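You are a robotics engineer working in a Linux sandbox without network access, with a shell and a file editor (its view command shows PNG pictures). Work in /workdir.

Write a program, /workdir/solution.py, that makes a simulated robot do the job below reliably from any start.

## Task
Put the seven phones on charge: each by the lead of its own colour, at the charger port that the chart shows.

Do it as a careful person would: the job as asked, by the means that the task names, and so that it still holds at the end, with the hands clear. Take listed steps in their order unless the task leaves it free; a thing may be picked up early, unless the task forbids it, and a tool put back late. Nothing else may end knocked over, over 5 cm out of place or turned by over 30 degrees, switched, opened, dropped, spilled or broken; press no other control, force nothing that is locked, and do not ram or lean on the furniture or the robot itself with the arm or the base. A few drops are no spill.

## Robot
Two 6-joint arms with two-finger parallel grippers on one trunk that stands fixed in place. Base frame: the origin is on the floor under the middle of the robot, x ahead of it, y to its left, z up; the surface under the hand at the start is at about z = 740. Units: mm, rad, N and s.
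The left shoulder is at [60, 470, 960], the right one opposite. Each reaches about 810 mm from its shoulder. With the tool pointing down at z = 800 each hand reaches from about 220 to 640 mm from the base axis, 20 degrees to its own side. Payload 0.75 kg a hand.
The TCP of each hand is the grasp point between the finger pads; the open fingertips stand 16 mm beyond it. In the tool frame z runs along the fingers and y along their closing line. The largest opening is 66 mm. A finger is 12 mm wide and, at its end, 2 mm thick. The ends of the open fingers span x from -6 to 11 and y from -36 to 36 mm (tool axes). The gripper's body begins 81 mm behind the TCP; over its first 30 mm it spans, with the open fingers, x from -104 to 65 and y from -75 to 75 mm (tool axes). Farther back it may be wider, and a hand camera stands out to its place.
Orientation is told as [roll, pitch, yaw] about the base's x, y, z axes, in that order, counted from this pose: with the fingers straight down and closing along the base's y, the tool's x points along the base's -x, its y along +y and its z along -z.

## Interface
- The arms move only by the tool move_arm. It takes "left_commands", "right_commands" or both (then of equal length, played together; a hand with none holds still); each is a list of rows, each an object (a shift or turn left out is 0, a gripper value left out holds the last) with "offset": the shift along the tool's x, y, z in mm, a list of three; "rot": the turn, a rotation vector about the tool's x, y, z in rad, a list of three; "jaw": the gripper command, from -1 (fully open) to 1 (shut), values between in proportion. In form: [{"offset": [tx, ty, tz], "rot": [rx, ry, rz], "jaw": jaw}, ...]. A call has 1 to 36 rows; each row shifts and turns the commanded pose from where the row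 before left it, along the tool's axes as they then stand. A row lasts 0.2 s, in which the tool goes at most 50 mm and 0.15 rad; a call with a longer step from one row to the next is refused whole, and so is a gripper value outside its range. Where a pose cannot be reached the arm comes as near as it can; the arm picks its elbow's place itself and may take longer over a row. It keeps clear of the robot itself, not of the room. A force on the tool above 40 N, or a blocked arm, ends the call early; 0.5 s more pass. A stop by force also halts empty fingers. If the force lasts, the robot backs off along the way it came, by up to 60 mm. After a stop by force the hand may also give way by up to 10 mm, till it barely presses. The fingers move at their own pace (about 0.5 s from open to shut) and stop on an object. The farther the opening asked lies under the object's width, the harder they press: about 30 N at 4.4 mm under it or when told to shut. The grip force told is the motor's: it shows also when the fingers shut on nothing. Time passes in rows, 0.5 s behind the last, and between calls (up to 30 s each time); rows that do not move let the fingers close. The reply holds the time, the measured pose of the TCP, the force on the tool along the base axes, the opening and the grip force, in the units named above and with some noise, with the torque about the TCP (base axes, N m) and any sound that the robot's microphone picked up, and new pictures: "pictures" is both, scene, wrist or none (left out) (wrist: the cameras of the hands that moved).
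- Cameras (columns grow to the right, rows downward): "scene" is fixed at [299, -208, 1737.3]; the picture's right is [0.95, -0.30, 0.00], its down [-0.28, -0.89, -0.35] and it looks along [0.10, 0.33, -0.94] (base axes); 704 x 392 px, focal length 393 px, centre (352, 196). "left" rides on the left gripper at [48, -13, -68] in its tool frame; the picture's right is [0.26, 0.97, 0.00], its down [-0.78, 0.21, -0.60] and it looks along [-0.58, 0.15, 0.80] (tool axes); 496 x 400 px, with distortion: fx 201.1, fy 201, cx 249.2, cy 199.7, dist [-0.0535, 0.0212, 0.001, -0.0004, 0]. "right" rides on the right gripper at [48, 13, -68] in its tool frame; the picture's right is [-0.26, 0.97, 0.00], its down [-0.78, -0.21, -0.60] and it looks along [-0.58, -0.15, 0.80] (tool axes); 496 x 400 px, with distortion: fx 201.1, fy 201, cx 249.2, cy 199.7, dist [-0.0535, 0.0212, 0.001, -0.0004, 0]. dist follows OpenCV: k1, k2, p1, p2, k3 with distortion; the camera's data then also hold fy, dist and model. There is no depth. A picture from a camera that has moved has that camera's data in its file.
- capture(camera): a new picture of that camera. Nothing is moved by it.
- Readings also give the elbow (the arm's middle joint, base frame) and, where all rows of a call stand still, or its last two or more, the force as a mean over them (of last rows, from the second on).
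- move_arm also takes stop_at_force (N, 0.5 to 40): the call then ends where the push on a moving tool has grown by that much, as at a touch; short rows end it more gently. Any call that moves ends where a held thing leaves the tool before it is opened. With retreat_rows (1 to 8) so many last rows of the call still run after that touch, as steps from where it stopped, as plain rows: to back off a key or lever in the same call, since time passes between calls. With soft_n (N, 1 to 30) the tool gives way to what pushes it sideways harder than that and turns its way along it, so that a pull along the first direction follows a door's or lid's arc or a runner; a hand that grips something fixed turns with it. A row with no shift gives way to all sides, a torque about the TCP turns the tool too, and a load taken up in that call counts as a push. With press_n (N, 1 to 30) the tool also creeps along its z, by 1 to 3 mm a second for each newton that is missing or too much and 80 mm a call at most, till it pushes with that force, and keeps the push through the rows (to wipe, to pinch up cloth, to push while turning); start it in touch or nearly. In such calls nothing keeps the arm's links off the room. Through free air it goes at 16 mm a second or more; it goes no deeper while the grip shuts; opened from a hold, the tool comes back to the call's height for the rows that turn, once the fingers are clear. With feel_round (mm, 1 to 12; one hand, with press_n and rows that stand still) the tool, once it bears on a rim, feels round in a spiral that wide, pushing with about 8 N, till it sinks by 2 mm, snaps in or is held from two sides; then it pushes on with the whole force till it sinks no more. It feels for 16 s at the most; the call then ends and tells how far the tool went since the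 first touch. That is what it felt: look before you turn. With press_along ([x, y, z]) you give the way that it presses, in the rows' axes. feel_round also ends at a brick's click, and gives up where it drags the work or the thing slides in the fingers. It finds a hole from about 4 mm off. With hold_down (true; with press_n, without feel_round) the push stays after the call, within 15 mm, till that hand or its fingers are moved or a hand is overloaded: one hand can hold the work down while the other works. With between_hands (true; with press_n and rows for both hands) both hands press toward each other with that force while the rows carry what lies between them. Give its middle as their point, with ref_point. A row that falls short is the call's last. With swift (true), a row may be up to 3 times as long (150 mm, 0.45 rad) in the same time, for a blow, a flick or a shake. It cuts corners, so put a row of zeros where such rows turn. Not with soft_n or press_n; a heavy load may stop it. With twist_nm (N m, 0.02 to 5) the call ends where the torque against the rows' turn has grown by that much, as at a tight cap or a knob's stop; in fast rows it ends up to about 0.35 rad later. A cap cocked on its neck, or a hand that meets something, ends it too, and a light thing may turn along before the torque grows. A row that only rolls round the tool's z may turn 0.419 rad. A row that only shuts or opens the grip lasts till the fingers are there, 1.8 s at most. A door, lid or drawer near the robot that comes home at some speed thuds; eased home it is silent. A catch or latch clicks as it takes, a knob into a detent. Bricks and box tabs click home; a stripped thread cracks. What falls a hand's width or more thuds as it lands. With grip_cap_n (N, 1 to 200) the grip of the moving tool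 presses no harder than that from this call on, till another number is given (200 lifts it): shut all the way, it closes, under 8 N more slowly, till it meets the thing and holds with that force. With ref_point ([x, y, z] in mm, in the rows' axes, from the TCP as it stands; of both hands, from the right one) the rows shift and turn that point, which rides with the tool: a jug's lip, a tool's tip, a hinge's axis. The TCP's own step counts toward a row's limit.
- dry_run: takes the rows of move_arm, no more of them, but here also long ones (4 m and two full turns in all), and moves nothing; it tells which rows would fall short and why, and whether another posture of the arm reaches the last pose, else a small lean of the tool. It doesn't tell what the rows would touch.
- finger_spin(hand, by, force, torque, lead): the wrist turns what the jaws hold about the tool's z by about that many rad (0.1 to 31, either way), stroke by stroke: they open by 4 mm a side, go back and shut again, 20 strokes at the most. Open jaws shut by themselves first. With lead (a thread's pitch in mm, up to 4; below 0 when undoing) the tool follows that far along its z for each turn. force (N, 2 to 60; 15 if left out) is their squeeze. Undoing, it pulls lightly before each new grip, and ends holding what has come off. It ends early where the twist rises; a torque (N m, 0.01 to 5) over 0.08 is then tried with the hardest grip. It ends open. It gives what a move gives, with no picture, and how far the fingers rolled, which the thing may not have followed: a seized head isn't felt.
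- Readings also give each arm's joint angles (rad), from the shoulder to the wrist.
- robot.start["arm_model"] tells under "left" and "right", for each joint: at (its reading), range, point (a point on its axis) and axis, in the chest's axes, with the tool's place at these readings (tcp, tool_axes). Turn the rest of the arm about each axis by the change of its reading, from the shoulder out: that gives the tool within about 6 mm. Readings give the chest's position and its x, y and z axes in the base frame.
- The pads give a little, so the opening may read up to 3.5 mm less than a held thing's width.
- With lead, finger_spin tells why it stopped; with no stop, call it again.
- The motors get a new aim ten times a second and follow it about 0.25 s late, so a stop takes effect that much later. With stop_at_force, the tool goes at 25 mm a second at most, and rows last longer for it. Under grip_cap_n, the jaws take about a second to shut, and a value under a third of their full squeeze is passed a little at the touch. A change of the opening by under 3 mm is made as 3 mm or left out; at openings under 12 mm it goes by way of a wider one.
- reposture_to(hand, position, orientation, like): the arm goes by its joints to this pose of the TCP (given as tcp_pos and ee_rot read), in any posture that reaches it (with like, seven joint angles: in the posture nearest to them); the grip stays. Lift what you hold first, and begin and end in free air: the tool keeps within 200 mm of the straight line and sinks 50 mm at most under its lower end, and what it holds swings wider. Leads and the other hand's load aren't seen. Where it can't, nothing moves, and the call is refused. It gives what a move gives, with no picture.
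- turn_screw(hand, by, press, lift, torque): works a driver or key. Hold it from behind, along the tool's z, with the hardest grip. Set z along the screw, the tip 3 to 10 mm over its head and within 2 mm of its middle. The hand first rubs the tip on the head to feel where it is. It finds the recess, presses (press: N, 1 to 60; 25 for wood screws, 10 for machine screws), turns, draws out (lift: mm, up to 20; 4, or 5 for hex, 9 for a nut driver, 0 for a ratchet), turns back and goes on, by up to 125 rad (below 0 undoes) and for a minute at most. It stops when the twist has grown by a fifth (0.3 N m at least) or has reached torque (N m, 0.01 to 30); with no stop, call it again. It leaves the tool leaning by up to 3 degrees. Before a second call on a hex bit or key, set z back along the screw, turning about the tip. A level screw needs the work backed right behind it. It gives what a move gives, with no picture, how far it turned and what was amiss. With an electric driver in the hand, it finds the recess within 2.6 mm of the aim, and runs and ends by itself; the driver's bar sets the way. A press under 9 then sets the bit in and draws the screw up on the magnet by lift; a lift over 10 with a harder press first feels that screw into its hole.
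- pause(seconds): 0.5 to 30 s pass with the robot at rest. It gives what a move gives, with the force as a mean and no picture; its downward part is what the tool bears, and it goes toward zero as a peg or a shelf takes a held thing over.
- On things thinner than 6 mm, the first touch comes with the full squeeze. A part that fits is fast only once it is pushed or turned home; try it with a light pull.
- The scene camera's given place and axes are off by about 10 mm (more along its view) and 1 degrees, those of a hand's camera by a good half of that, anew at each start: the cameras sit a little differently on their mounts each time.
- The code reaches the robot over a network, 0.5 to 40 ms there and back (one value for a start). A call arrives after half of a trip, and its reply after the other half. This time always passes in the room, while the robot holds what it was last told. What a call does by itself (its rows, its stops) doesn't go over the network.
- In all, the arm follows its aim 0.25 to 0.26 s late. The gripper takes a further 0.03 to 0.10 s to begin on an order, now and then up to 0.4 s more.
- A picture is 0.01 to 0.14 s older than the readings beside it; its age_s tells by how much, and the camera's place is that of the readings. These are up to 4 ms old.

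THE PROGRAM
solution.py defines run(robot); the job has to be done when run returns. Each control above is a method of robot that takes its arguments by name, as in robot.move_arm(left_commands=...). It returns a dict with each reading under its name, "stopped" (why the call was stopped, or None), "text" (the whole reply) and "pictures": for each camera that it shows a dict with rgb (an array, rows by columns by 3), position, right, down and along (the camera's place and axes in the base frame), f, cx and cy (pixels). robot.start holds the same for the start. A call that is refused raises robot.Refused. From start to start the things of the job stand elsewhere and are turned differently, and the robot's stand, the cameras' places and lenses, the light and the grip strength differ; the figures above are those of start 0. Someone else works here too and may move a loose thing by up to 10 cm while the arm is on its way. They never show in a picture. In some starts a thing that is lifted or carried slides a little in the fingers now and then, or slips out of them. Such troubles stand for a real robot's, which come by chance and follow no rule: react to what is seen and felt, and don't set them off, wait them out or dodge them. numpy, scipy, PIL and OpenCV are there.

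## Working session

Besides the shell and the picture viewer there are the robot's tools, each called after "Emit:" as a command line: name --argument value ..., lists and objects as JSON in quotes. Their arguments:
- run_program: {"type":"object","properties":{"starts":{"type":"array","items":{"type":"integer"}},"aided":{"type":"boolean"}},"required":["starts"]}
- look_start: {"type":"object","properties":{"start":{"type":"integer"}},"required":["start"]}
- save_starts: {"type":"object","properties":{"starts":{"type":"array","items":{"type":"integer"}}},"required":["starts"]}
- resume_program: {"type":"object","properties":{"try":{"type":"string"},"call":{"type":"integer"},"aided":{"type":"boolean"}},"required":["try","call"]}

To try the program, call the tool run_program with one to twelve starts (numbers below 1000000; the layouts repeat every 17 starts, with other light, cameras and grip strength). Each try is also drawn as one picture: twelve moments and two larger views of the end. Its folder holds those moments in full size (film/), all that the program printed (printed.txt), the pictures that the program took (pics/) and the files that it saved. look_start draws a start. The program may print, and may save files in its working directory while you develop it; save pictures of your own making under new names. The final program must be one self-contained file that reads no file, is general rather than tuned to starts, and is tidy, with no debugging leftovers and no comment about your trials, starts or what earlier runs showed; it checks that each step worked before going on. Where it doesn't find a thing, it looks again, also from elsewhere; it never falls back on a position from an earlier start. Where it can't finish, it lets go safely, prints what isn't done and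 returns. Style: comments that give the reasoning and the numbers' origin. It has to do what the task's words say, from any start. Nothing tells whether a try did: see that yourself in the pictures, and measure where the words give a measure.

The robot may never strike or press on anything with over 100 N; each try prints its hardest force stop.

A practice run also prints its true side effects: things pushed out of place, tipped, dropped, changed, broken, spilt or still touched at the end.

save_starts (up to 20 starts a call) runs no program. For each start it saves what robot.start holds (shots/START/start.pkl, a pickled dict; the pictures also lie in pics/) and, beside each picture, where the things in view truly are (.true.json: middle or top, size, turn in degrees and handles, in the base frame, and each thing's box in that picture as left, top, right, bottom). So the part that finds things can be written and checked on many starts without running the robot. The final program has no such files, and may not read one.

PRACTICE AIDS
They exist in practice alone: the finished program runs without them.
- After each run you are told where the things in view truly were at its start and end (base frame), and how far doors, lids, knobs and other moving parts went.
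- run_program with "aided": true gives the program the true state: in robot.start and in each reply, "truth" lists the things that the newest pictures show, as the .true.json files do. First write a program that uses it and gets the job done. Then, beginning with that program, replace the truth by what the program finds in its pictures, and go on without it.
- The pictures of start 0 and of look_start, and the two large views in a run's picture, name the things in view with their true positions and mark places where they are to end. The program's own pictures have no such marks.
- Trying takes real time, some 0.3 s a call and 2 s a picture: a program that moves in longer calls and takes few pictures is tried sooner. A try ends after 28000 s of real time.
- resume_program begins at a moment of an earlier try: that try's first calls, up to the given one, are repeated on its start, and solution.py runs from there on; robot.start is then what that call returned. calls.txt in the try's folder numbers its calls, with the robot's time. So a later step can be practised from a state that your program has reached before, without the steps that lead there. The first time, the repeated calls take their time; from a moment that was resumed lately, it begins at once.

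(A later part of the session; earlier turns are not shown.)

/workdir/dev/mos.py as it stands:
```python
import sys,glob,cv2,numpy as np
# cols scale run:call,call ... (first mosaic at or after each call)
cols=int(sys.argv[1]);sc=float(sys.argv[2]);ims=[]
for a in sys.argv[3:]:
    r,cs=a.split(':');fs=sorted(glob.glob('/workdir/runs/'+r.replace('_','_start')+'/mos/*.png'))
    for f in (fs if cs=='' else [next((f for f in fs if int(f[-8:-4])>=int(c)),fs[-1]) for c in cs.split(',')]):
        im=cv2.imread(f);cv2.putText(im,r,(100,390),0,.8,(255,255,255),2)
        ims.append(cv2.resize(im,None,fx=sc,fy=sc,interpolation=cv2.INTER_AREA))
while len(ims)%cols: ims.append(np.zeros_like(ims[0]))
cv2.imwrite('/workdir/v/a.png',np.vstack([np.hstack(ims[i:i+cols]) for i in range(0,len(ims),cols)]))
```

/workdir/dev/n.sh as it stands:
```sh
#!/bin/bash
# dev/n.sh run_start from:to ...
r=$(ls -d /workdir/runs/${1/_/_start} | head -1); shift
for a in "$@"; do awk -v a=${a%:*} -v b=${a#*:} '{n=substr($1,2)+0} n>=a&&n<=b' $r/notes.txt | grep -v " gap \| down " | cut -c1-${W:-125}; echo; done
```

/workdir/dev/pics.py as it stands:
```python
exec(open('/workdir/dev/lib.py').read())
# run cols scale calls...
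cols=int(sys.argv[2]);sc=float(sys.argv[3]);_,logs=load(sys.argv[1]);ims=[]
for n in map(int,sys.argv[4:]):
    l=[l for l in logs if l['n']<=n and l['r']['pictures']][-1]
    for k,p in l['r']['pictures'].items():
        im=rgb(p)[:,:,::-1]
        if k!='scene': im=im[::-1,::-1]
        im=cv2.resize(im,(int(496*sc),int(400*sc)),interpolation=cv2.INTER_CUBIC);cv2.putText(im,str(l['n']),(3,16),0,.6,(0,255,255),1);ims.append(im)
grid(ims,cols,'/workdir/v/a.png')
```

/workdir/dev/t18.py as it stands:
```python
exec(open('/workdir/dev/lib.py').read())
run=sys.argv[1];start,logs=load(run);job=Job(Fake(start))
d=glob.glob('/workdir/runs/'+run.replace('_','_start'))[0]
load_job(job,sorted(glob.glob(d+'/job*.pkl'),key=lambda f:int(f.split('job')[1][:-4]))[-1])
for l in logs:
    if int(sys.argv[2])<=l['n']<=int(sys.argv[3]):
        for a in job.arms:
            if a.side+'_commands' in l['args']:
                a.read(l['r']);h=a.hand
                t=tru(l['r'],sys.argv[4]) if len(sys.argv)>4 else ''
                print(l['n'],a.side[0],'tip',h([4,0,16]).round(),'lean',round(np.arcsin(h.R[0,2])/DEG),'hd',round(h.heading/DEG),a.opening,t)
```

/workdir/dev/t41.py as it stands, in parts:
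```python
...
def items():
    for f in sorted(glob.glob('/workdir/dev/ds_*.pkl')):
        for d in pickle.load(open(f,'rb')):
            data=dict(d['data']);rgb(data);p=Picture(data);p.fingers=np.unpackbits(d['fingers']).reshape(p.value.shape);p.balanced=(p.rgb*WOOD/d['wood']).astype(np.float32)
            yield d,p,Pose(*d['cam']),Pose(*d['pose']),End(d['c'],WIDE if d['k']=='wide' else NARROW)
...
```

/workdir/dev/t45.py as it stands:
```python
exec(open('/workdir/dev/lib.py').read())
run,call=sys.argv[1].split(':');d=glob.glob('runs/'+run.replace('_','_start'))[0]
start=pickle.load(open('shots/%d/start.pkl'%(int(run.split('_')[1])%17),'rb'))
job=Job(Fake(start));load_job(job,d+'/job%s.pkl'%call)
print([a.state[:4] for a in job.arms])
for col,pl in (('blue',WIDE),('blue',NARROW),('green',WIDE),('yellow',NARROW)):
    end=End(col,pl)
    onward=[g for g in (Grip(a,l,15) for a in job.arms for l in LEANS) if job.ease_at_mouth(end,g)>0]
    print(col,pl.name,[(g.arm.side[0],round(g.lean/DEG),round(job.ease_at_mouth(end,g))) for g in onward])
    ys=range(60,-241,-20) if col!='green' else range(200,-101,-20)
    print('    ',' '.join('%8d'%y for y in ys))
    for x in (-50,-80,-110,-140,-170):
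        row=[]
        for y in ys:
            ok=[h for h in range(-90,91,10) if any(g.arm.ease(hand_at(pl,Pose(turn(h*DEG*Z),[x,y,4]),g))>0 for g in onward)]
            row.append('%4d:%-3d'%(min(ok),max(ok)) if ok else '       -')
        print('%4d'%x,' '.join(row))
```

```bash
cd /workdir && grep -c "grip None" runs/024_start*/notes.txt; grep -nE "=====|TROUBLE|UNSEAT|MISSED| drag | shift | lay |shut|order|grip|place" runs/024_start15/notes.txt | cut -d: -f2- | cut -c1-170 | head -150; python3 dev/mos.py 2 1 024_15: 
```

```text
runs/024_start1/notes.txt:0
runs/024_start12/notes.txt:2
runs/024_start13/notes.txt:0
runs/024_start14/notes.txt:0
runs/024_start15/notes.txt:4
runs/024_start16/notes.txt:1
runs/024_start2/notes.txt:1
runs/024_start3/notes.txt:3
runs/024_start4/notes.txt:11
runs/024_start5/notes.txt:7
runs/024_start6/notes.txt:2
runs/024_start8/notes.txt:1
#20 ===== survey 5.87
#29 order red white purple green yellow blue orange 10.01 [('pg', 0.8), ('pb', 1.5), ('gy', 6.4), ('bo', 0.7)]
#29 ===== room red narrow
#31   place [-60. 140.   4.] 1.35 0.03 0.00 52.81
#32   place [-60. 140.   4.] 1.37 0.03 0.00 52.81
#32   shift left 30.00 15
#39   shut 11.70 32.90 [-1.78 -0.13  0.61 -0.1  -0.02 -0.24]
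#41   lay flat 78.00 0.00
#47 ===== red wide 18.45
#48   grip (14 1.18 left 20.00 15)
#55   shut 15.80 33.50 [ 0.3  -0.87  0.67 -0.36 -0.57  0.07]
#82 ===== red narrow 20.22
#83   grip (14 0.72 left 25.00 15)
#90   shut 11.70 32.80 [-0.93  0.68  0.51 -0.14 -0.12  0.62]
#119 ===== survey 21.99
#128 order white purple green yellow blue orange 10.15 [('pg', 0.8), ('pb', 1.5), ('gy', 6.5), ('bo', 0.7)]
#128 ===== white wide 30.83
#130   grip (14 1.09 left 20.00 15)
#137   shut 15.80 33.10 [-0.3  -0.11  0.68 -0.52 -0.25 -0.38]
#163 ===== white narrow 33.01
#165   grip (14 0.04 left 30.00 15)
#172   shut 11.90 32.70 [-1.42  1.96  0.48 -0.35 -0.25  0.48]
#197 ===== survey 35.35
#206 order purple green yellow blue orange 10.05 [('pg', 0.8), ('pb', 1.5), ('gy', 6.5), ('bo', 0.7)]
#206 ===== room blue wide
#207   place [-150.   -150.      4.38] 1.58 0.00 0.00 142.30
#208   place [-150.   -150.      4.38] 1.58 0.00 0.00 142.30
#208   shift right 20.00 15
#215   shut 15.80 32.90 [-0.48 -0.91  0.75  0.31  0.22 -0.27]
#216   lay flat 22 0.00
#222 ===== purple narrow 44.98
#223   grip (4.82 1.50 right 15.00 15)
#230   shut 11.70 32.60 [-0.29 -0.38  1.34  0.14  0.34 -0.25]
#252 ===== purple wide 46.96
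#253   grip None
#253   place [ -50.   -120.      4.38] 0.90 0.01 0.00 49.90
#254   place [ -50.   -120.      4.38] 0.81 0.01 0.00 49.90
#254   shift left 30.00 15
#262   shut 15.80 32.80 [ 0.28 -0.78  1.44  0.75  0.25  0.21]
#264   lay flat 78.00 -0.00
#270 ===== purple wide 48.81
#273   grip None
#273   place [ -50.   -120.      4.38] 0.76 0.01 0.00 41.09
#274   place [ -50.   -120.      4.38] 0.79 0.01 0.00 41.09
#274   shift left 35.00 15
#282   shut 15.80 33.00 [1.55 0.09 2.76 0.3  0.06 0.4 ]
#284   lay flat 78.00 0.00
#290 ===== purple wide 50.94
#292   grip (1.53 0.05 right 30.00 15)
#300   shut 15.80 33.00 [-0.68  0.39  1.05  0.26  0.1   0.07]
#328 ===== survey 52.95
#338 order green yellow blue orange 6.45 [('gy', 4.9), ('bo', 1.3)]
#338 ===== green wide 59.66
#340   grip (14 0.12 left 30.00 15)
#347   shut 15.80 33.20 [-1.21  0.61  1.06  0.22 -0.12  0.42]
#371 ===== green narrow 62.02
#372   grip None
#374   drag 4.54 bare [-75.23 -58.29   2.  ] 34.30 [-115.23  -58.29    2.  ] [-62.23 -30.32   4.13] left 0.00 0
#380   shut 1.90 33.10 [-1.31  0.97  0.76  0.46  0.11  0.05]
#388 UNSEAT green wide
#388 ===== green narrow 66.34
#389   grip (14 11.74 left 30.00 15)
#396   shut 0.00 26.30 [ 3.26 -6.28  9.39 -0.91 -1.88 -0.71]
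#399 TROUBLE the fingers shut on something else than the plug alone
#399 ===== green narrow 67.87
#412   grip (14 10.40 left 30.00 12)
#419   shut 0.00 25.80 [ 3.72 -6.38  9.52 -0.68 -1.58 -0.62]
#422 TROUBLE the fingers shut on something else than the plug alone
#422 ===== tug green narrow
#423   drag 3.01 bare [-89.74 -47.26   2.  ] 24.00 [-89.74  37.74   2.  ] [-88.62  27.8    2.  ] left 0.00 0
#429   shut 2.40 32.80 [-0.02  1.13  0.6  -0.13 -0.29 -0.08]
#434 ===== green narrow 76.29
#435   grip (14 10.64 left 30.00 12)
#442   shut 0.00 22.70 [ 7.49 -5.52  9.31 -0.83 -1.73 -0.87]
#445 TROUBLE the fingers shut on something else than the plug alone
#445 ===== green narrow 77.75
#450   grip (14 1.80 left 30.00 15)
#457   shut 16.00 32.90 [ 1.17 -0.78  2.66  0.11 -0.13  0.5 ]
#460 TROUBLE the fingers shut on something else than the plug alone
#460 ===== tug green narrow
#461   drag 3.87 bare [-65.87  56.87   2.  ] -4.07 [-87.87 138.98   2.  ] [-111.91    1.06    2.  ] left 0.00 0
#467   shut 0.00 25.80 [ 0.12  0.61  0.57 -0.41 -0.55 -0.18]
#472 ===== survey 84.22
#481 order yellow blue orange 2.43 [('bo', 2.1)]
#481 ===== room green narrow
#483   place [-110.   70.    4.] 0.35 0.00 0.00 31.57
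#484   place [-110.   80.    4.] 0.41 0.00 0.00 36.73
#484   shift left 30.00 12
#491   shut 11.70 33.10 [ 0.75 -1.78  4.3  -0.21 -0.87 -0.11]
#492   lay flat 78.00 -0.00
#498 ===== room yellow narrow
#499   place [-140.  130.    4.] 0.97 0.00 0.00 87.72
#500   place [-140.  130.    4.] 0.97 0.00 0.00 87.72
#500   shift left 25.00 21
#507   shut 11.70 33.10 [-1.1   0.14  1.06 -0.15 -0.49  0.2 ]
#508   lay flat 22 0.00
#514 ===== yellow wide 94.44
#518   drag 8.08 wide [-149.07   84.57    4.24] 81.57 [-189.38   41.07    4.38] [-203.03   41.07    4.21] left 30.00 15
#525   shut 16.00 32.90 [ 0.03  0.08  0.88 -0.19 -0.49  1.52]
#530 ===== yellow wide 99.06
#543   grip (14 10.71 left 30.00 15)
#550   shut 11.70 32.90 [ 4.07 -6.22  3.82 -1.15 -1.6  -1.42]
#553 TROUBLE the fingers shut on something else than the plug alone
#553 ===== yellow wide 104.88
#556   drag 7.06 wide [-190.05   49.76    4.31] 47.15 [-185.69   99.76    4.38] [-199.34   99.76    3.99] left 30.00 21
#563   shut 16.00 33.00 [-0.08 -0.02  0.99  0.33 -0.57 -0.26]
#568 ===== yellow wide 108.22
#581   grip (14 2.73 left 30.00 12)
#588   shut 11.90 32.70 [ 2.94 -0.02  3.78 -0.39 -1.13  0.33]
#591 TROUBLE the fingers shut on something else than the plug alone
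#591 ===== tug yellow wide
#592   drag 12.14 bare [-182.34   -3.15    2.  ] -63.98 [-224.84  -76.76    2.  ] [-217.61  -27.29    2.  ] left 0.00 0
#598   shut 1.40 33.30 [-0.1   0.46  0.67 -0.03 -0.66  0.2 ]
#603 ===== yellow wide 116.27
#604   grip (14 10.14 left 30.00 12)
#611   shut 16.00 32.90 [-0.8  -1.68  1.35  0.61 -0.69 -2.32]
#638 ===== yellow narrow 118.02
#653   drag 10.13 bare [-40.02 -15.81   2.  ] -86.09 [ -40.02 -100.81    2.  ] [-30.79  10.64   3.44] left 25.00 0
#659   shut 0.00 25.80 [ 0.83 -1.1   3.7  -0.4  -0.6   0.35]
#664 ===== yellow narrow 125.97
#669   drag 25.89 bare [-57.02  11.71   2.  ] 55.90 [-117.13  -48.39    2.  ] [-70.01   5.63   3.26] left 0.00 0
#675   shut 1.90 33.70 [ 2.82  2.21  5.27 -0.13 -0.98  0.37]
#680 ===== yellow narrow 129.84
#683   grip None
#685   drag 6.46 bare [-50.82  21.62   2.  ] 71.08 [-150.42   79.12    2.  ] [-89.07  71.99   3.05] left 0.00 0
#691   shut 2.60 32.90 [ 2.02  0.26  4.37 -0.17 -0.9   0.43]
#693 TROUBLE stopped in row 12 (left hand): the force on the tool changed by as much as was asked; the commanded pose now lies on the row's line, as far along as the tool
```

View /workdir/v/a.png

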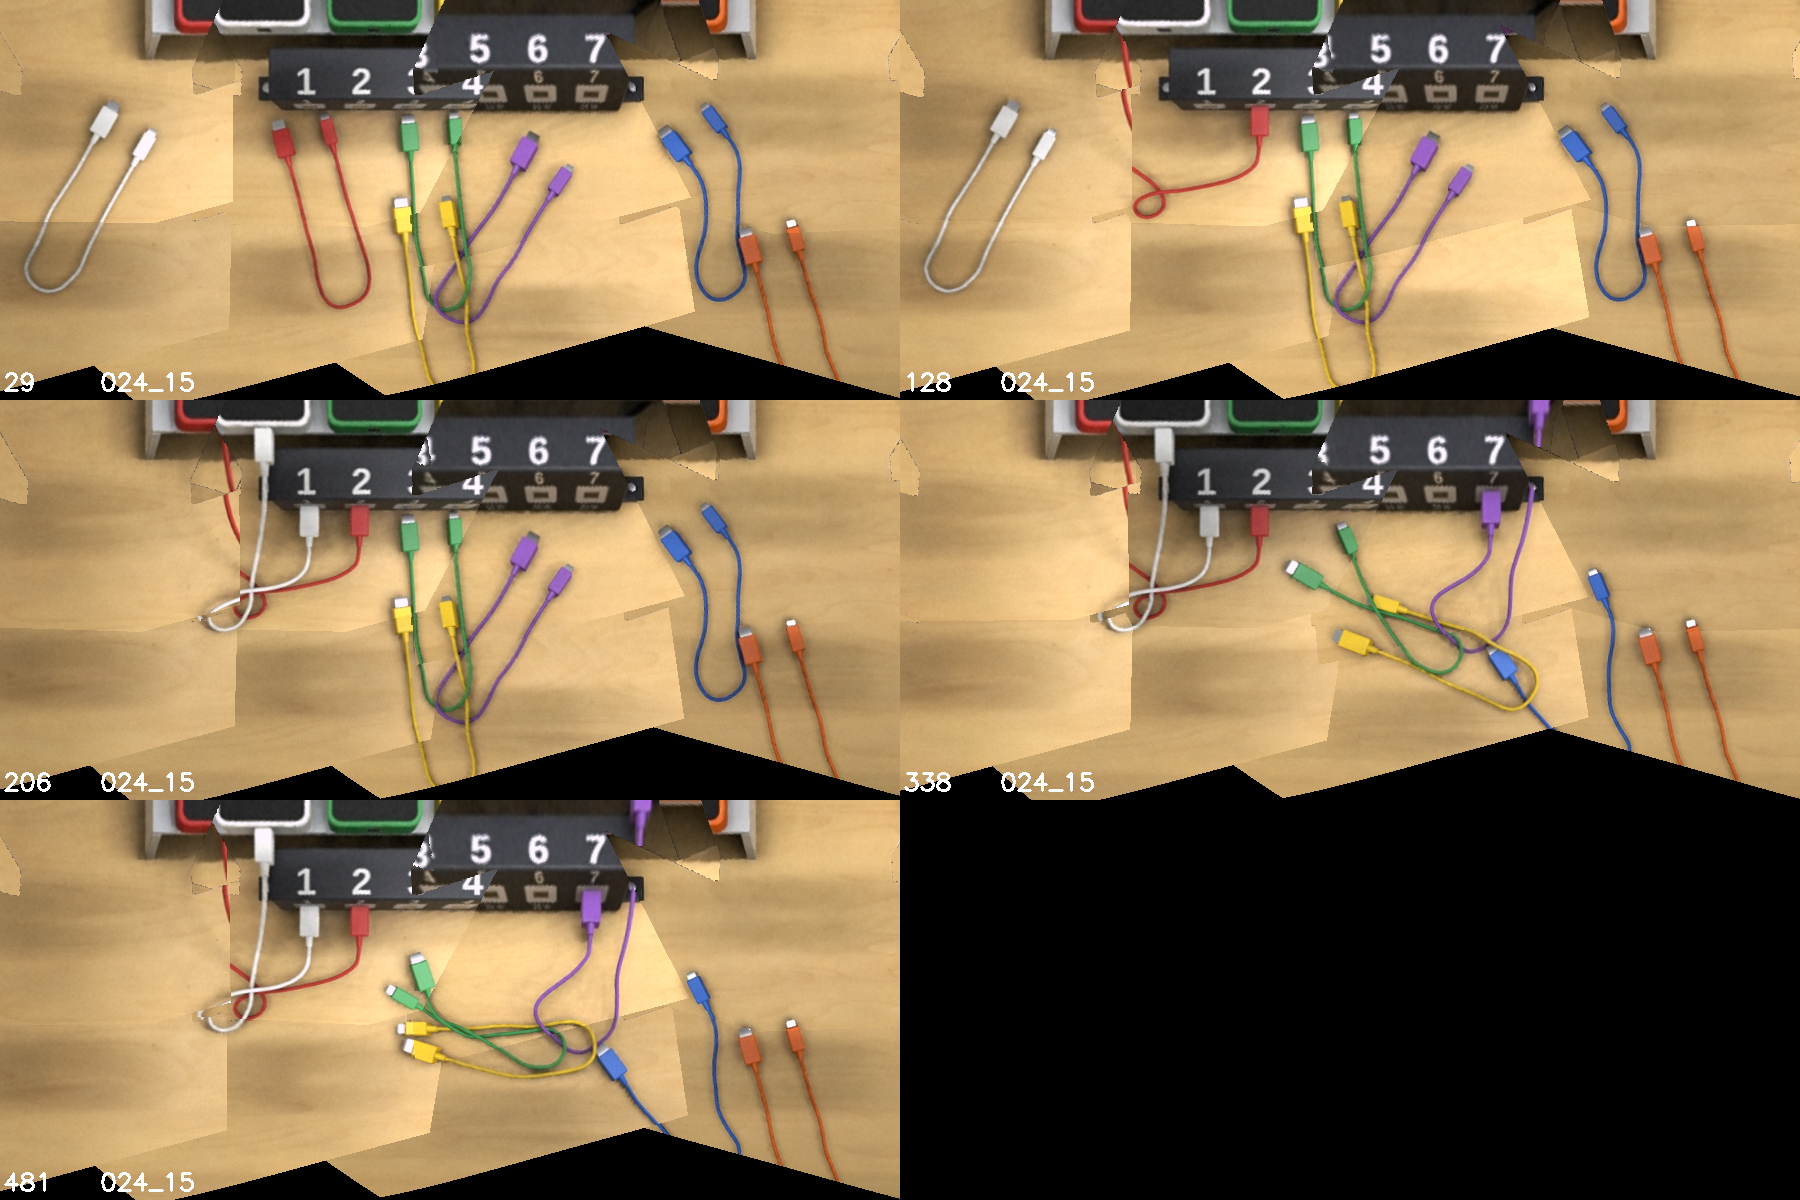

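```bash
cd /workdir && python3 dev/pics.py 024_15 4 0.9 339 372 373 383 389 391 392 400 414 415 435 438 451 453 482 487; W=150 dev/n.sh 024_15 371:460 | grep -E "find|hemmed|aim|sitting"
```

```text
#372   find [-30.2    3.35   0.  ] narrow 0.91 0.91 [-25.59  -6.01   4.61] 48.30
#372   hemmed 0 0
#386   sitting green wide 0.26 [-5.12 -0.24  0.23  1.12 -0.58  3.27] ([474.0, 36.0, 745.0] 78.00 86)
#387   sitting green wide 0.27 [-0.72 -0.35  0.16  0.27 -0.68 -0.62] ([474.0, 36.0, 745.0] 78.00 86)
#388   sitting green wide 0.27 [-1.04  0.18  0.06  0.28  0.19  0.37] ([474.0, 36.0, 745.0] 78.00 86)
#389   find [-62.23 -30.32   0.  ] wide 0.87 0.57 [-25.43 -56.4    3.81] -12.08
#389   find [-62.23 -30.32   0.  ] narrow 0.84 0.84 [-37.57 -30.8    3.85] 17.15
#389   hemmed 0 0
#391   aim 0.94 64 [-0.44 -0.14  0.29  0.37  3.   -0.51] [-38.01 -30.94   4.14]
#392   aim 0.94 63 [-0.46 -0.23  0.4  -1.47 -0.78  0.37] [-38.47 -31.17   4.54]
#400   find [-50.66 -34.89   0.  ] wide 0.82 0.22 [-35.59 -48.87   4.62] -4.21
#400   find [-50.66 -34.89   0.  ] narrow 0.76 0.46 [-49.14 -25.11   4.23] 23.94
#401   find [-70. -46.   0.] wide 0.88 0.28 [-35.06 -49.09   3.95] -4.04
#401   find [-70. -46.   0.] narrow 0.83 0.53 [-49.36 -24.3    3.94] 26.03
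#402   find [ -50. -110.    0.] wide 0.89 0.29 [-34.75 -48.39   4.4 ] -5.71
#402   find [ -50. -110.    0.] narrow 0.87 0.57 [-48.93 -24.32   3.91] 24.60
#403   find [-50. 110.   0.] wide 0.77 0.17 [-35.69 -48.68   4.65] -4.33
#403   find [-50. 110.   0.] narrow 0.75 0.45 [-50.21 -25.38   3.45] 26.20
#404   find [-180. -110.    0.] wide 0.90 0.30 [-34.86 -48.62   4.36] -4.85
#404   find [-180. -110.    0.] narrow 0.83 0.53 [-49.76 -24.21   4.1 ] 26.22
#412   hemmed 0 0
#414   aim 0.96 64 [-0.73 -0.29  0.3   0.06  0.64  1.33] [-49.66 -24.61   4.21]
#415   aim 0.94 63 [-0.07 -0.09  0.07 -0.3  -1.17  0.26] [-49.73 -24.7    4.28]
#435   find [-88.62  27.8    0.  ] narrow 0.91 0.91 [-62.1   61.01   3.64] 41.45
#435   find [-88.62  27.8    0.  ] narrow 0.66 0.66 [-41.38  37.22   4.18] 11.60
#437   aim 0.84 56 [ 0.01 -0.03  0.12 -0.32 -0.08  1.14] [-62.09  60.98   3.76]
#438   aim 0.91 62 [-0.73 -0.24  0.17  0.51  3.32  0.7 ] [-62.82  60.74   3.93]
#446   find [-72.1  52.    0. ] wide 0.91 0.61 [-47.15  34.66   4.36] 12.21
#446   find [-72.1  52.    0. ] narrow 0.83 0.53 [-66.97  56.04   4.49] 45.63
#447   find [-70. -46.   0.] wide 0.92 0.62 [-46.83  35.13   4.26] 12.86
#447   find [-70. -46.   0.] narrow 0.81 0.51 [-66.94  56.15   4.15] 46.41
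#448   find [-50. 110.   0.] wide 0.89 0.59 [-47.23  34.74   4.38] 12.78
#448   find [-50. 110.   0.] narrow 0.78 0.48 [-67.55  55.74   3.67] 46.00
#449   find [-180.  110.    0.] narrow 0.83 0.53 [-66.71  56.17   3.85] 46.41
#449   find [-180.  110.    0.] narrow 0.78 0.78 [-46.16  33.06   4.07] 11.18
#452   aim 0.57 38 [ 0.38 -0.1   0.2  -1.03 -0.09  1.6 ] [-45.78  32.96   4.26]
#453   aim 0.54 36 [ 0.86  0.16 -0.13 -0.05 -0.65 -0.34] [-44.92  33.12   4.14]
```

View /workdir/v/a.png

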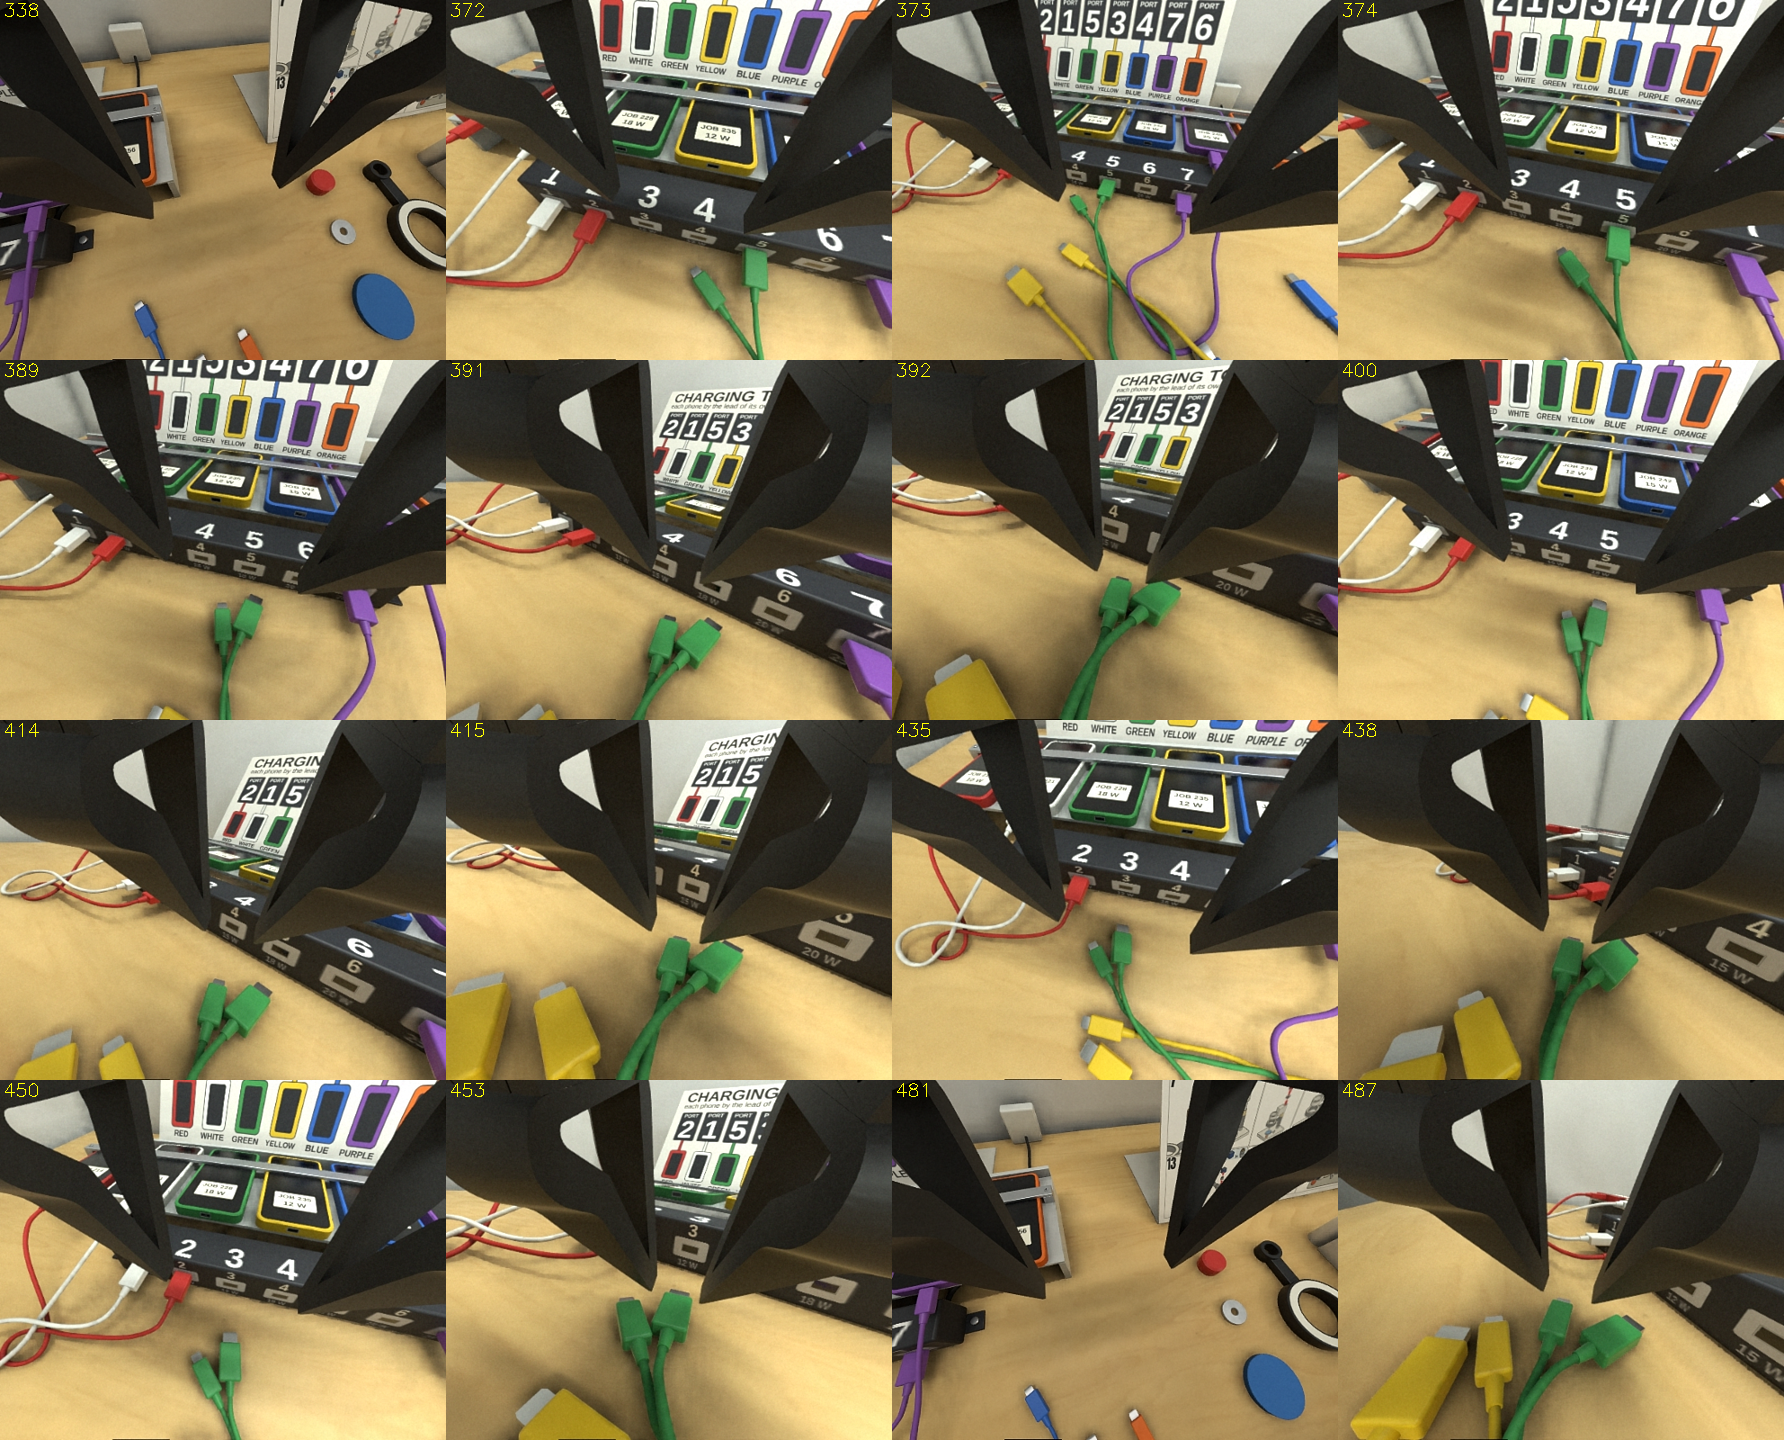

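```bash
cd /workdir && python3 - <<'E'
import re,glob,numpy as np
D={}
for f in glob.glob('runs/024_start*/notes.txt'):
    for l in open(f):
        m=re.match(r'#(\d+)\s+down ([\d.]+) \[(.*?)\]',l)
        if m: D.setdefault(m[2],[]).append([float(x) for x in m[3].split()])
        m=re.match(r'#(\d+)\s+shut ([\d.]+) \S+ \[(.*?)\]',l)
        if m: D.setdefault('shut',[]).append([float(x) for x in m[3].split()])
np.set_printoptions(precision=1,suppress=True)
for k,v in D.items():
    v=np.array(v);print(k,len(v));print(np.percentile(v[:,:3],[2,10,25,50,75,90,98],axis=0).T)
E
grep -h TROUBLE runs/024_start*/notes.txt | cut -d' ' -f3-10 | sort | uniq -c; grep -nE "=====|TROUBLE|UNSEAT|MISSED| drag |order|grip|place|find|hemmed" runs/024_start4/notes.txt | cut -d: -f2- | cut -c1-130 | grep -B3 -A2 "grip None" | grep -vE "hemmed|^--" | head -70
```

```text
8 285
[[-2.2 -1.   0.   0.9  1.9  2.6  3.5]
 [-2.6 -1.6 -0.6  0.3  1.3  2.3  3.7]
 [ 4.6  6.5  7.5  8.1  8.8  9.5 10.7]]
4 285
[[-1.8 -0.9 -0.3  0.3  1.   1.6  2.5]
 [-2.1 -1.2 -0.5  0.2  0.8  1.6  2.6]
 [ 2.   2.8  3.4  4.   4.4  5.   6.5]]
0.70 285
[[-1.7 -1.  -0.5  0.   0.7  1.2  2.5]
 [-2.2 -1.1 -0.5  0.1  0.8  1.4  2.4]
 [ 0.2  0.6  0.9  1.2  1.5  2.1  6. ]]
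shut 285
[[-2.3 -1.2 -0.5  0.1  0.9  1.6  3.3]
 [-2.9 -1.7 -0.8  0.1  0.8  1.6  2.6]
 [ 0.1  0.5  0.8  1.1  1.4  2.   4.7]]
      1 stopped in row 12 (left hand): the force
      1 the fingers are 13.5 mm apart, which is
      2 the fingers are 17.2 mm apart, which is
      1 the fingers are 18.1 mm apart, which is
      1 the fingers are 6.8 mm apart, which is
      1 the fingers are 7.0 mm apart, which is
      8 the fingers shut on something else than the
      1 the plug cannot be made out between the
      1 the plug is not to be seen
#185   find [ -58.94 -133.02    0.  ] narrow 0.92 0.92 [ -42.25 -107.88    4.12] -72.33
#185   find [ -58.94 -133.02    0.  ] narrow 0.91 0.91 [ -51.87 -143.82    3.93] -57.20
#186   grip None
#186   place [-140.  -60.    4.] 1.21 0.00 0.00 108.85
#187   place [-140.  -60.    4.] 1.21 0.00 0.00 108.85
#198   find [-47.65 -94.15   0.  ] wide 0.97 0.37 [ -44.08 -107.62    4.82] -72.27
#198   find [-47.65 -94.15   0.  ] narrow 0.93 0.93 [ -51.89 -143.53    3.9 ] -57.05
#199   grip None
#199   place [ -70. -170.    4.] 0.36 0.00 0.00 32.08
#200   place [ -70. -170.    4.] 0.36 0.00 0.00 32.08
#215   find [ -82.75 -170.      0.  ] narrow 0.93 0.93 [ -83.92 -171.76    3.79] -49.09
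#215   find [ -82.75 -170.      0.  ] wide 0.91 0.31 [ -36.82 -109.14    4.37] -70.92
#215   grip None
#215   place [ -60. -150.    4.] 0.36 0.00 0.00 32.34
#216   place [ -60. -150.    4.] 0.36 0.00 0.00 32.34
#231   find [ -72.75 -150.      0.  ] narrow 0.92 0.92 [ -58.28 -153.41    3.99] -35.10
#231   find [ -72.75 -150.      0.  ] wide 0.91 0.31 [ -36.57 -107.54    4.28] -70.04
#231   grip None
#231   place [ -90. -150.    4.] 0.35 0.00 0.00 31.91
#232   place [ -90. -150.    4.] 0.35 0.00 0.00 31.91
#247   find [-102.75 -150.      0.  ] wide 0.94 0.34 [ -35.23 -104.95    4.28] -67.72
#247   find [-102.75 -150.      0.  ] narrow 0.92 0.92 [ -80.22 -158.26    4.  ] -40.43
#247   grip None
#247   place [ -50. -160.    4.] 0.34 0.00 0.00 30.27
#248   place [ -50. -160.    4.] 0.34 0.00 0.00 30.27
#263   find [ -62.75 -160.      0.  ] wide 0.96 0.36 [ -33.11 -105.3     4.25] -66.92
#263   find [ -62.75 -160.      0.  ] narrow 0.93 0.93 [ -58.75 -155.3     3.86] -42.87
#263   grip None
#263   place [ -90. -160.    4.] 0.35 0.00 0.00 31.61
#264   place [ -90. -160.    4.] 0.35 0.00 0.00 31.61
#339 ===== purple wide 63.48
#340   find [-44.1  -69.83   0.  ] wide 0.94 0.94 [-15.72 -97.09   3.72] -50.33
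#340   grip None
#342   drag 2.79 bare [-120.7   -43.74    2.  ] -86.33 [-220.3  -101.24    2.  ] [-67.74 -89.83   3.39] left 0.00 0
#357 UNSEAT purple narrow
#784   find [-159.39 -304.7     0.  ] wide 0.96 0.96 [-147.82 -297.45    5.08] 28.78
#784   find [-159.39 -304.7     0.  ] wide 0.82 0.82 [-127.83 -336.88    3.54] 30.60
#784   grip None
#784   place [-160.   -220.      4.38] 0.87 0.00 0.00 78.40
#785   place [-160.   -220.      4.38] 0.87 0.00 0.00 78.40
#800   find [-173.65 -220.      0.  ] narrow 0.91 0.61 [-126.01 -342.87    3.75] -6.28
#800   find [-173.65 -220.      0.  ] wide 0.88 0.88 [-155.75 -218.78    4.08] 17.20
#800   grip None
#800   place [-180.   -200.      4.38] 0.34 0.00 0.00 30.67
#801   place [-180.   -200.      4.38] 0.34 0.00 0.00 30.67
#816   find [-193.65 -200.      0.  ] wide 0.92 0.92 [-167.58 -188.41    4.3 ] 29.61
#816   find [-193.65 -200.      0.  ] narrow 0.87 0.57 [-126.34 -342.02    3.9 ] -17.01
#816   grip None
#816   place [-180.   -160.      4.38] 0.34 0.00 0.00 31.00
#817   place [-180.   -160.      4.38] 0.34 0.00 0.00 31.00
#944 ===== purple narrow 155.90
#945   find [ -27.93 -179.77    0.  ] narrow 0.83 0.83 [  43.05 -216.57    4.05] 6.40
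#946   grip None
#948   drag 1.92 bare [ -30.31 -215.23    2.  ] -19.60 [ -58.59 -186.95    2.  ] [  -0.3  -207.29    3.3 ] right 0.00 0
#959 ===== purple narrow 159.13
```

```bash
cd /workdir && sed -i "s/for col,pl in .*/for col,pl in (('purple',NARROW),('purple',WIDE),('orange',WIDE),('red',NARROW)):/; s/ys=range.*/ys=range(20,-381,-25) if col!='red' else range(380,-21,-25)/" dev/t45.py && python3 dev/t45.py 024_4:$(ls runs/024_start4/job1??.pkl | head -1 | sed 's/.*job//;s/.pkl//'); python3 dev/mos.py 3 0.66 024_4: 
```

```text
[array([509.69, 131.77, 743.51,  -0.02]), array([500.38, 143.79, 739.6 ,   0.01])]
purple narrow [('r', 25, 3), ('r', 30, 7), ('r', 35, 10), ('r', 40, 13)]
           20       -5      -30      -55      -80     -105     -130     -155     -180     -205     -230     -255     -280     -305     -330     -355     -380
 -50        -   50:70    30:80    20:90    10:90     0:90   -10:90   -20:90   -40:90   -50:90   -60:90   -70:90   -90:90   -90:90   -90:90   -90:90   -90:90 
 -80   60:60    40:80    20:90    10:90     0:90   -10:90   -20:90   -30:90   -40:90   -60:90   -70:90   -90:90   -90:90   -90:90   -90:90   -90:90   -90:90 
-110   40:80    30:90    20:90    10:90     0:90   -10:90   -30:90   -40:90   -50:90   -70:90   -90:90   -90:90   -90:90   -90:90   -90:90   -90:90   -90:90 
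-140   40:90    20:90    10:90     0:90   -10:90   -20:90   -30:90   -50:90   -60:90   -80:90   -90:90   -90:90   -90:90   -90:90   -90:90   -90:90   -90:90 
-170   30:90    20:90    10:90     0:90   -10:90   -30:90   -40:90   -60:90   -80:90   -90:90   -90:90   -90:90   -90:90   -90:90   -90:90   -90:90   -90:90 
purple wide [('l', 25, 5), ('l', 30, 8), ('l', 35, 11), ('l', 40, 13), ('r', 25, 6), ('r', 30, 9), ('r', 35, 11), ('r', 40, 13)]
           20       -5      -30      -55      -80     -105     -130     -155     -180     -205     -230     -255     -280     -305     -330     -355     -380
 -50  -90:90   -90:80   -90:80   -90:90   -90:90   -90:90   -90:90   -90:90   -90:90   -90:90   -90:90   -80:90   -90:90   -90:90   -90:90   -90:90   -90:90 
 -80  -90:90   -90:90   -90:90   -90:90   -90:90   -90:90   -90:90   -90:90   -90:90   -90:90   -90:90   -90:90   -90:90   -90:90   -90:90   -90:90   -90:90 
-110  -90:90   -90:90   -90:90   -90:90   -90:90   -90:90   -90:90   -90:90   -90:90   -90:90   -90:90   -90:90   -90:90   -90:90   -90:90   -90:90   -90:90 
-140  -90:90   -90:90   -90:90   -90:90   -90:90   -90:90   -90:90   -90:90   -90:90   -90:90   -90:90   -90:90   -90:90   -90:90   -90:90   -90:90   -90:90 
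-170  -90:90   -90:90   -90:90   -90:90   -90:90   -90:90   -90:90   -90:90   -90:90   -90:90   -90:90   -90:90   -90:90   -90:90   -90:90   -90:90   -90:90 
orange wide [('l', 15, 9), ('l', 20, 13), ('l', 25, 15), ('l', 30, 18), ('l', 35, 20), ('l', 40, 21)]
           20       -5      -30      -55      -80     -105     -130     -155     -180     -205     -230     -255     -280     -305     -330     -355     -380
 -50  -90:90   -90:90   -90:90   -90:70   -90:50   -90:30   -90:20   -90:10   -90:0    -90:-10  -90:-20  -80:-30        -        -        -        -        -
 -80  -90:90   -90:90   -90:90   -90:90   -90:70   -90:50   -90:30   -90:10   -90:0    -90:-10  -90:-20  -90:-30  -80:-40        -        -        -        -
-110  -90:90   -90:90   -90:90   -90:90   -90:90   -90:60   -90:40   -90:20   -90:10   -90:0    -90:-10  -90:-20  -90:-30  -70:-50        -        -        -
-140  -90:90   -90:90   -90:90   -90:90   -90:90   -90:80   -90:60   -90:40   -90:20   -90:0    -90:-10  -90:-20  -90:-30  -90:-40        -        -        -
-170  -90:90   -90:90   -90:90   -90:90   -90:90   -90:90   -90:70   -90:50   -90:30   -90:10   -90:0    -90:-10  -90:-20  -90:-40  -80:-50        -        -
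red narrow [('l', 15, 30), ('l', 20, 22), ('l', 25, 15), ('l', 30, 7), ('l', 35, 2), ('l', 40, 2)]
          380      355      330      305      280      255      230      205      180      155      130      105       80       55       30        5      -20
 -50  -90:90   -90:90   -90:90   -90:90   -90:90   -90:90   -90:90   -90:90   -90:90   -90:90   -90:90   -90:90   -90:90   -90:90   -90:90   -90:90   -90:90 
 -80  -90:90   -90:90   -90:90   -90:90   -90:90   -90:90   -90:90   -90:90   -90:90   -90:90   -90:90   -90:90   -90:90   -90:90   -90:90   -90:90   -90:90 
-110  -90:90   -90:90   -90:90   -90:90   -90:90   -90:90   -90:90   -90:90   -90:90   -90:90   -90:90   -90:90   -90:90   -90:90   -90:90   -90:90   -90:90 
-140  -90:90   -90:90   -90:90   -90:90   -90:90   -90:90   -90:90   -90:90   -90:90   -90:90   -90:90   -90:90   -90:90   -90:90   -90:90   -90:90   -90:90 
-170  -90:90   -90:90   -90:90   -90:90   -90:90   -90:90   -90:90   -90:90   -90:90   -90:90   -90:90   -90:90   -90:90   -90:90   -90:90   -90:90   -90:90 
```

View /workdir/v/a.png

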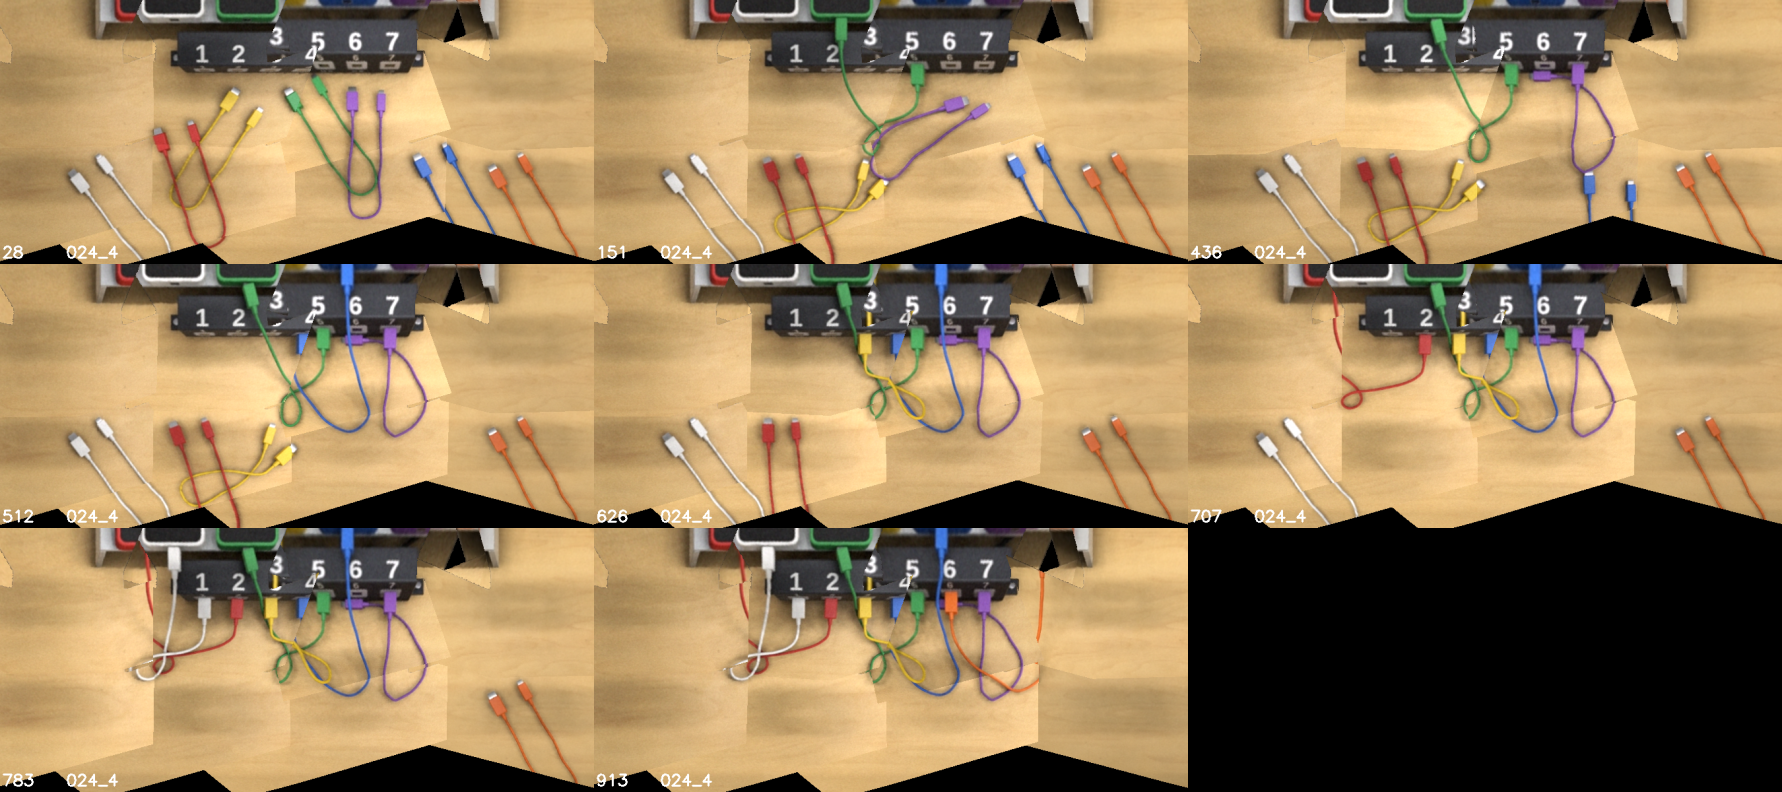

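```bash
cd /workdir && python3 dev/pics.py 024_5 4 0.9 807 810 811 829 843 846 847 859; python3 dev/t18.py 024_5 806 862 "wide blue plug" 2>/dev/null | awk '{k=$0; sub(/.*\(\[/,"",k); if(k!=p) print; p=k}' ; W=130 dev/n.sh 024_5 806:860 | grep -E "aim|hemmed|place"
```

```text
806 r tip [ -21. -349.  145.] lean -8 hd 0 65.5 ([417.0, 197.0, 746.0], -39.0, 83)
811 l tip [-92.  99.  25.] lean 19 hd 51 27.6 ([417.0, 197.0, 745.0], -38.0, 85)
812 l tip [-95. 102.  11.] lean 19 hd 50 27.6 ([417.0, 197.0, 745.0], -39.0, 86)
813 l tip [-96. 102.   7.] lean 19 hd 50 27.6 ([418.0, 197.0, 745.0], -39.0, 87)
815 l tip [-97. 104.   4.] lean 20 hd 50 17.2 ([416.0, 198.0, 745.0], -39.0, 87)
816 l tip [-101.  110.   65.] lean 19 hd 51 17.2 ([412.0, 204.0, 806.0], -39.0, 87)
817 l tip [-162.  119.   78.] lean 31 hd 0 16.9 ([353.0, 210.0, 819.0], -90.0, 87)
818 l tip [-160.  116.   19.] lean 31 hd 0 16.9 ([356.0, 207.0, 760.0], -90.0, 88)
819 l tip [-160.  117.    4.] lean 31 hd 0 16.9 ([355.0, 207.0, 745.0], -90.0, 88)
820 l tip [-161.  115.    4.] lean 31 hd 0 27.0 ([355.0, 209.0, 746.0], -89.0, 90)
821 l tip [-183.  119.   35.] lean 31 hd 0 27.0 ([359.0, 232.0, 747.0], -69.0, 90)
837 l tip [-172.   98.    1.] lean 1 hd -38 1.3 ([360.0, 233.0, 747.0], -68.0, 90)
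838 l tip [-174.   99.    1.] lean 0 hd -38 1.3 ([360.0, 234.0, 747.0], -70.0, 90)
839 l tip [-212.   27.    7.] lean 1 hd 0 1.3 ([289.0, 170.0, 748.0], -28.0, 86)
840 l tip [-212.   27.    7.] lean 1 hd 0 15.3 ([288.0, 172.0, 747.0], -23.0, 90)
841 l tip [-213.   31.   43.] lean 0 hd 0 15.3 ([283.0, 190.0, 747.0], -9.0, 90)
851 l tip [-227.   93.    5.] lean 6 hd 81 17.2 ([285.0, 189.0, 747.0], -10.0, 90)
852 l tip [-229.  100.   65.] lean 5 hd 82 17.2 ([282.0, 196.0, 807.0], -9.0, 91)
853 l tip [-192.  145.   81.] lean 31 hd 0 17.2 ([325.0, 235.0, 823.0], -90.0, 92)
854 l tip [-188.  149.   30.] lean 31 hd 1 17.2 ([329.0, 237.0, 772.0], -89.0, 92)
855 l tip [-188.  148.   19.] lean 31 hd 1 17.2 ([329.0, 236.0, 761.0], -90.0, 92)
856 l tip [-189.  148.   18.] lean 31 hd 1 27.0 ([326.0, 244.0, 748.0], -65.0, 90)
857 l tip [-215.  131.   42.] lean 31 hd 1 27.0 ([329.0, 222.0, 746.0], -83.0, 90)
#808   hemmed 0 0
#810   aim 0.93 75 [ 0.66  0.79 -1.31 -1.52 -1.44 -0.96] [-86.86 115.15   3.91]
#811   aim 0.93 75 [ 0.28  0.15 -0.12  1.04  1.51  0.75] [-86.58 115.3    3.79]
#815   place [-150.    120.      4.38] 0.77 0.00 0.00 69.05
#829   hemmed 46 0
#844   hemmed 0 0
#846   aim 1.00 81 [  0.39  -0.46   3.07  -1.22 -14.82  -0.22] [-225.98  108.55    8.31]
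#847   aim 1.00 81 [-0.06 -0.63  0.42  0.41 -1.97  0.01] [-226.04  107.92    8.73]
#851   place [-180.    150.      4.38] 0.61 0.00 0.00 54.47
```

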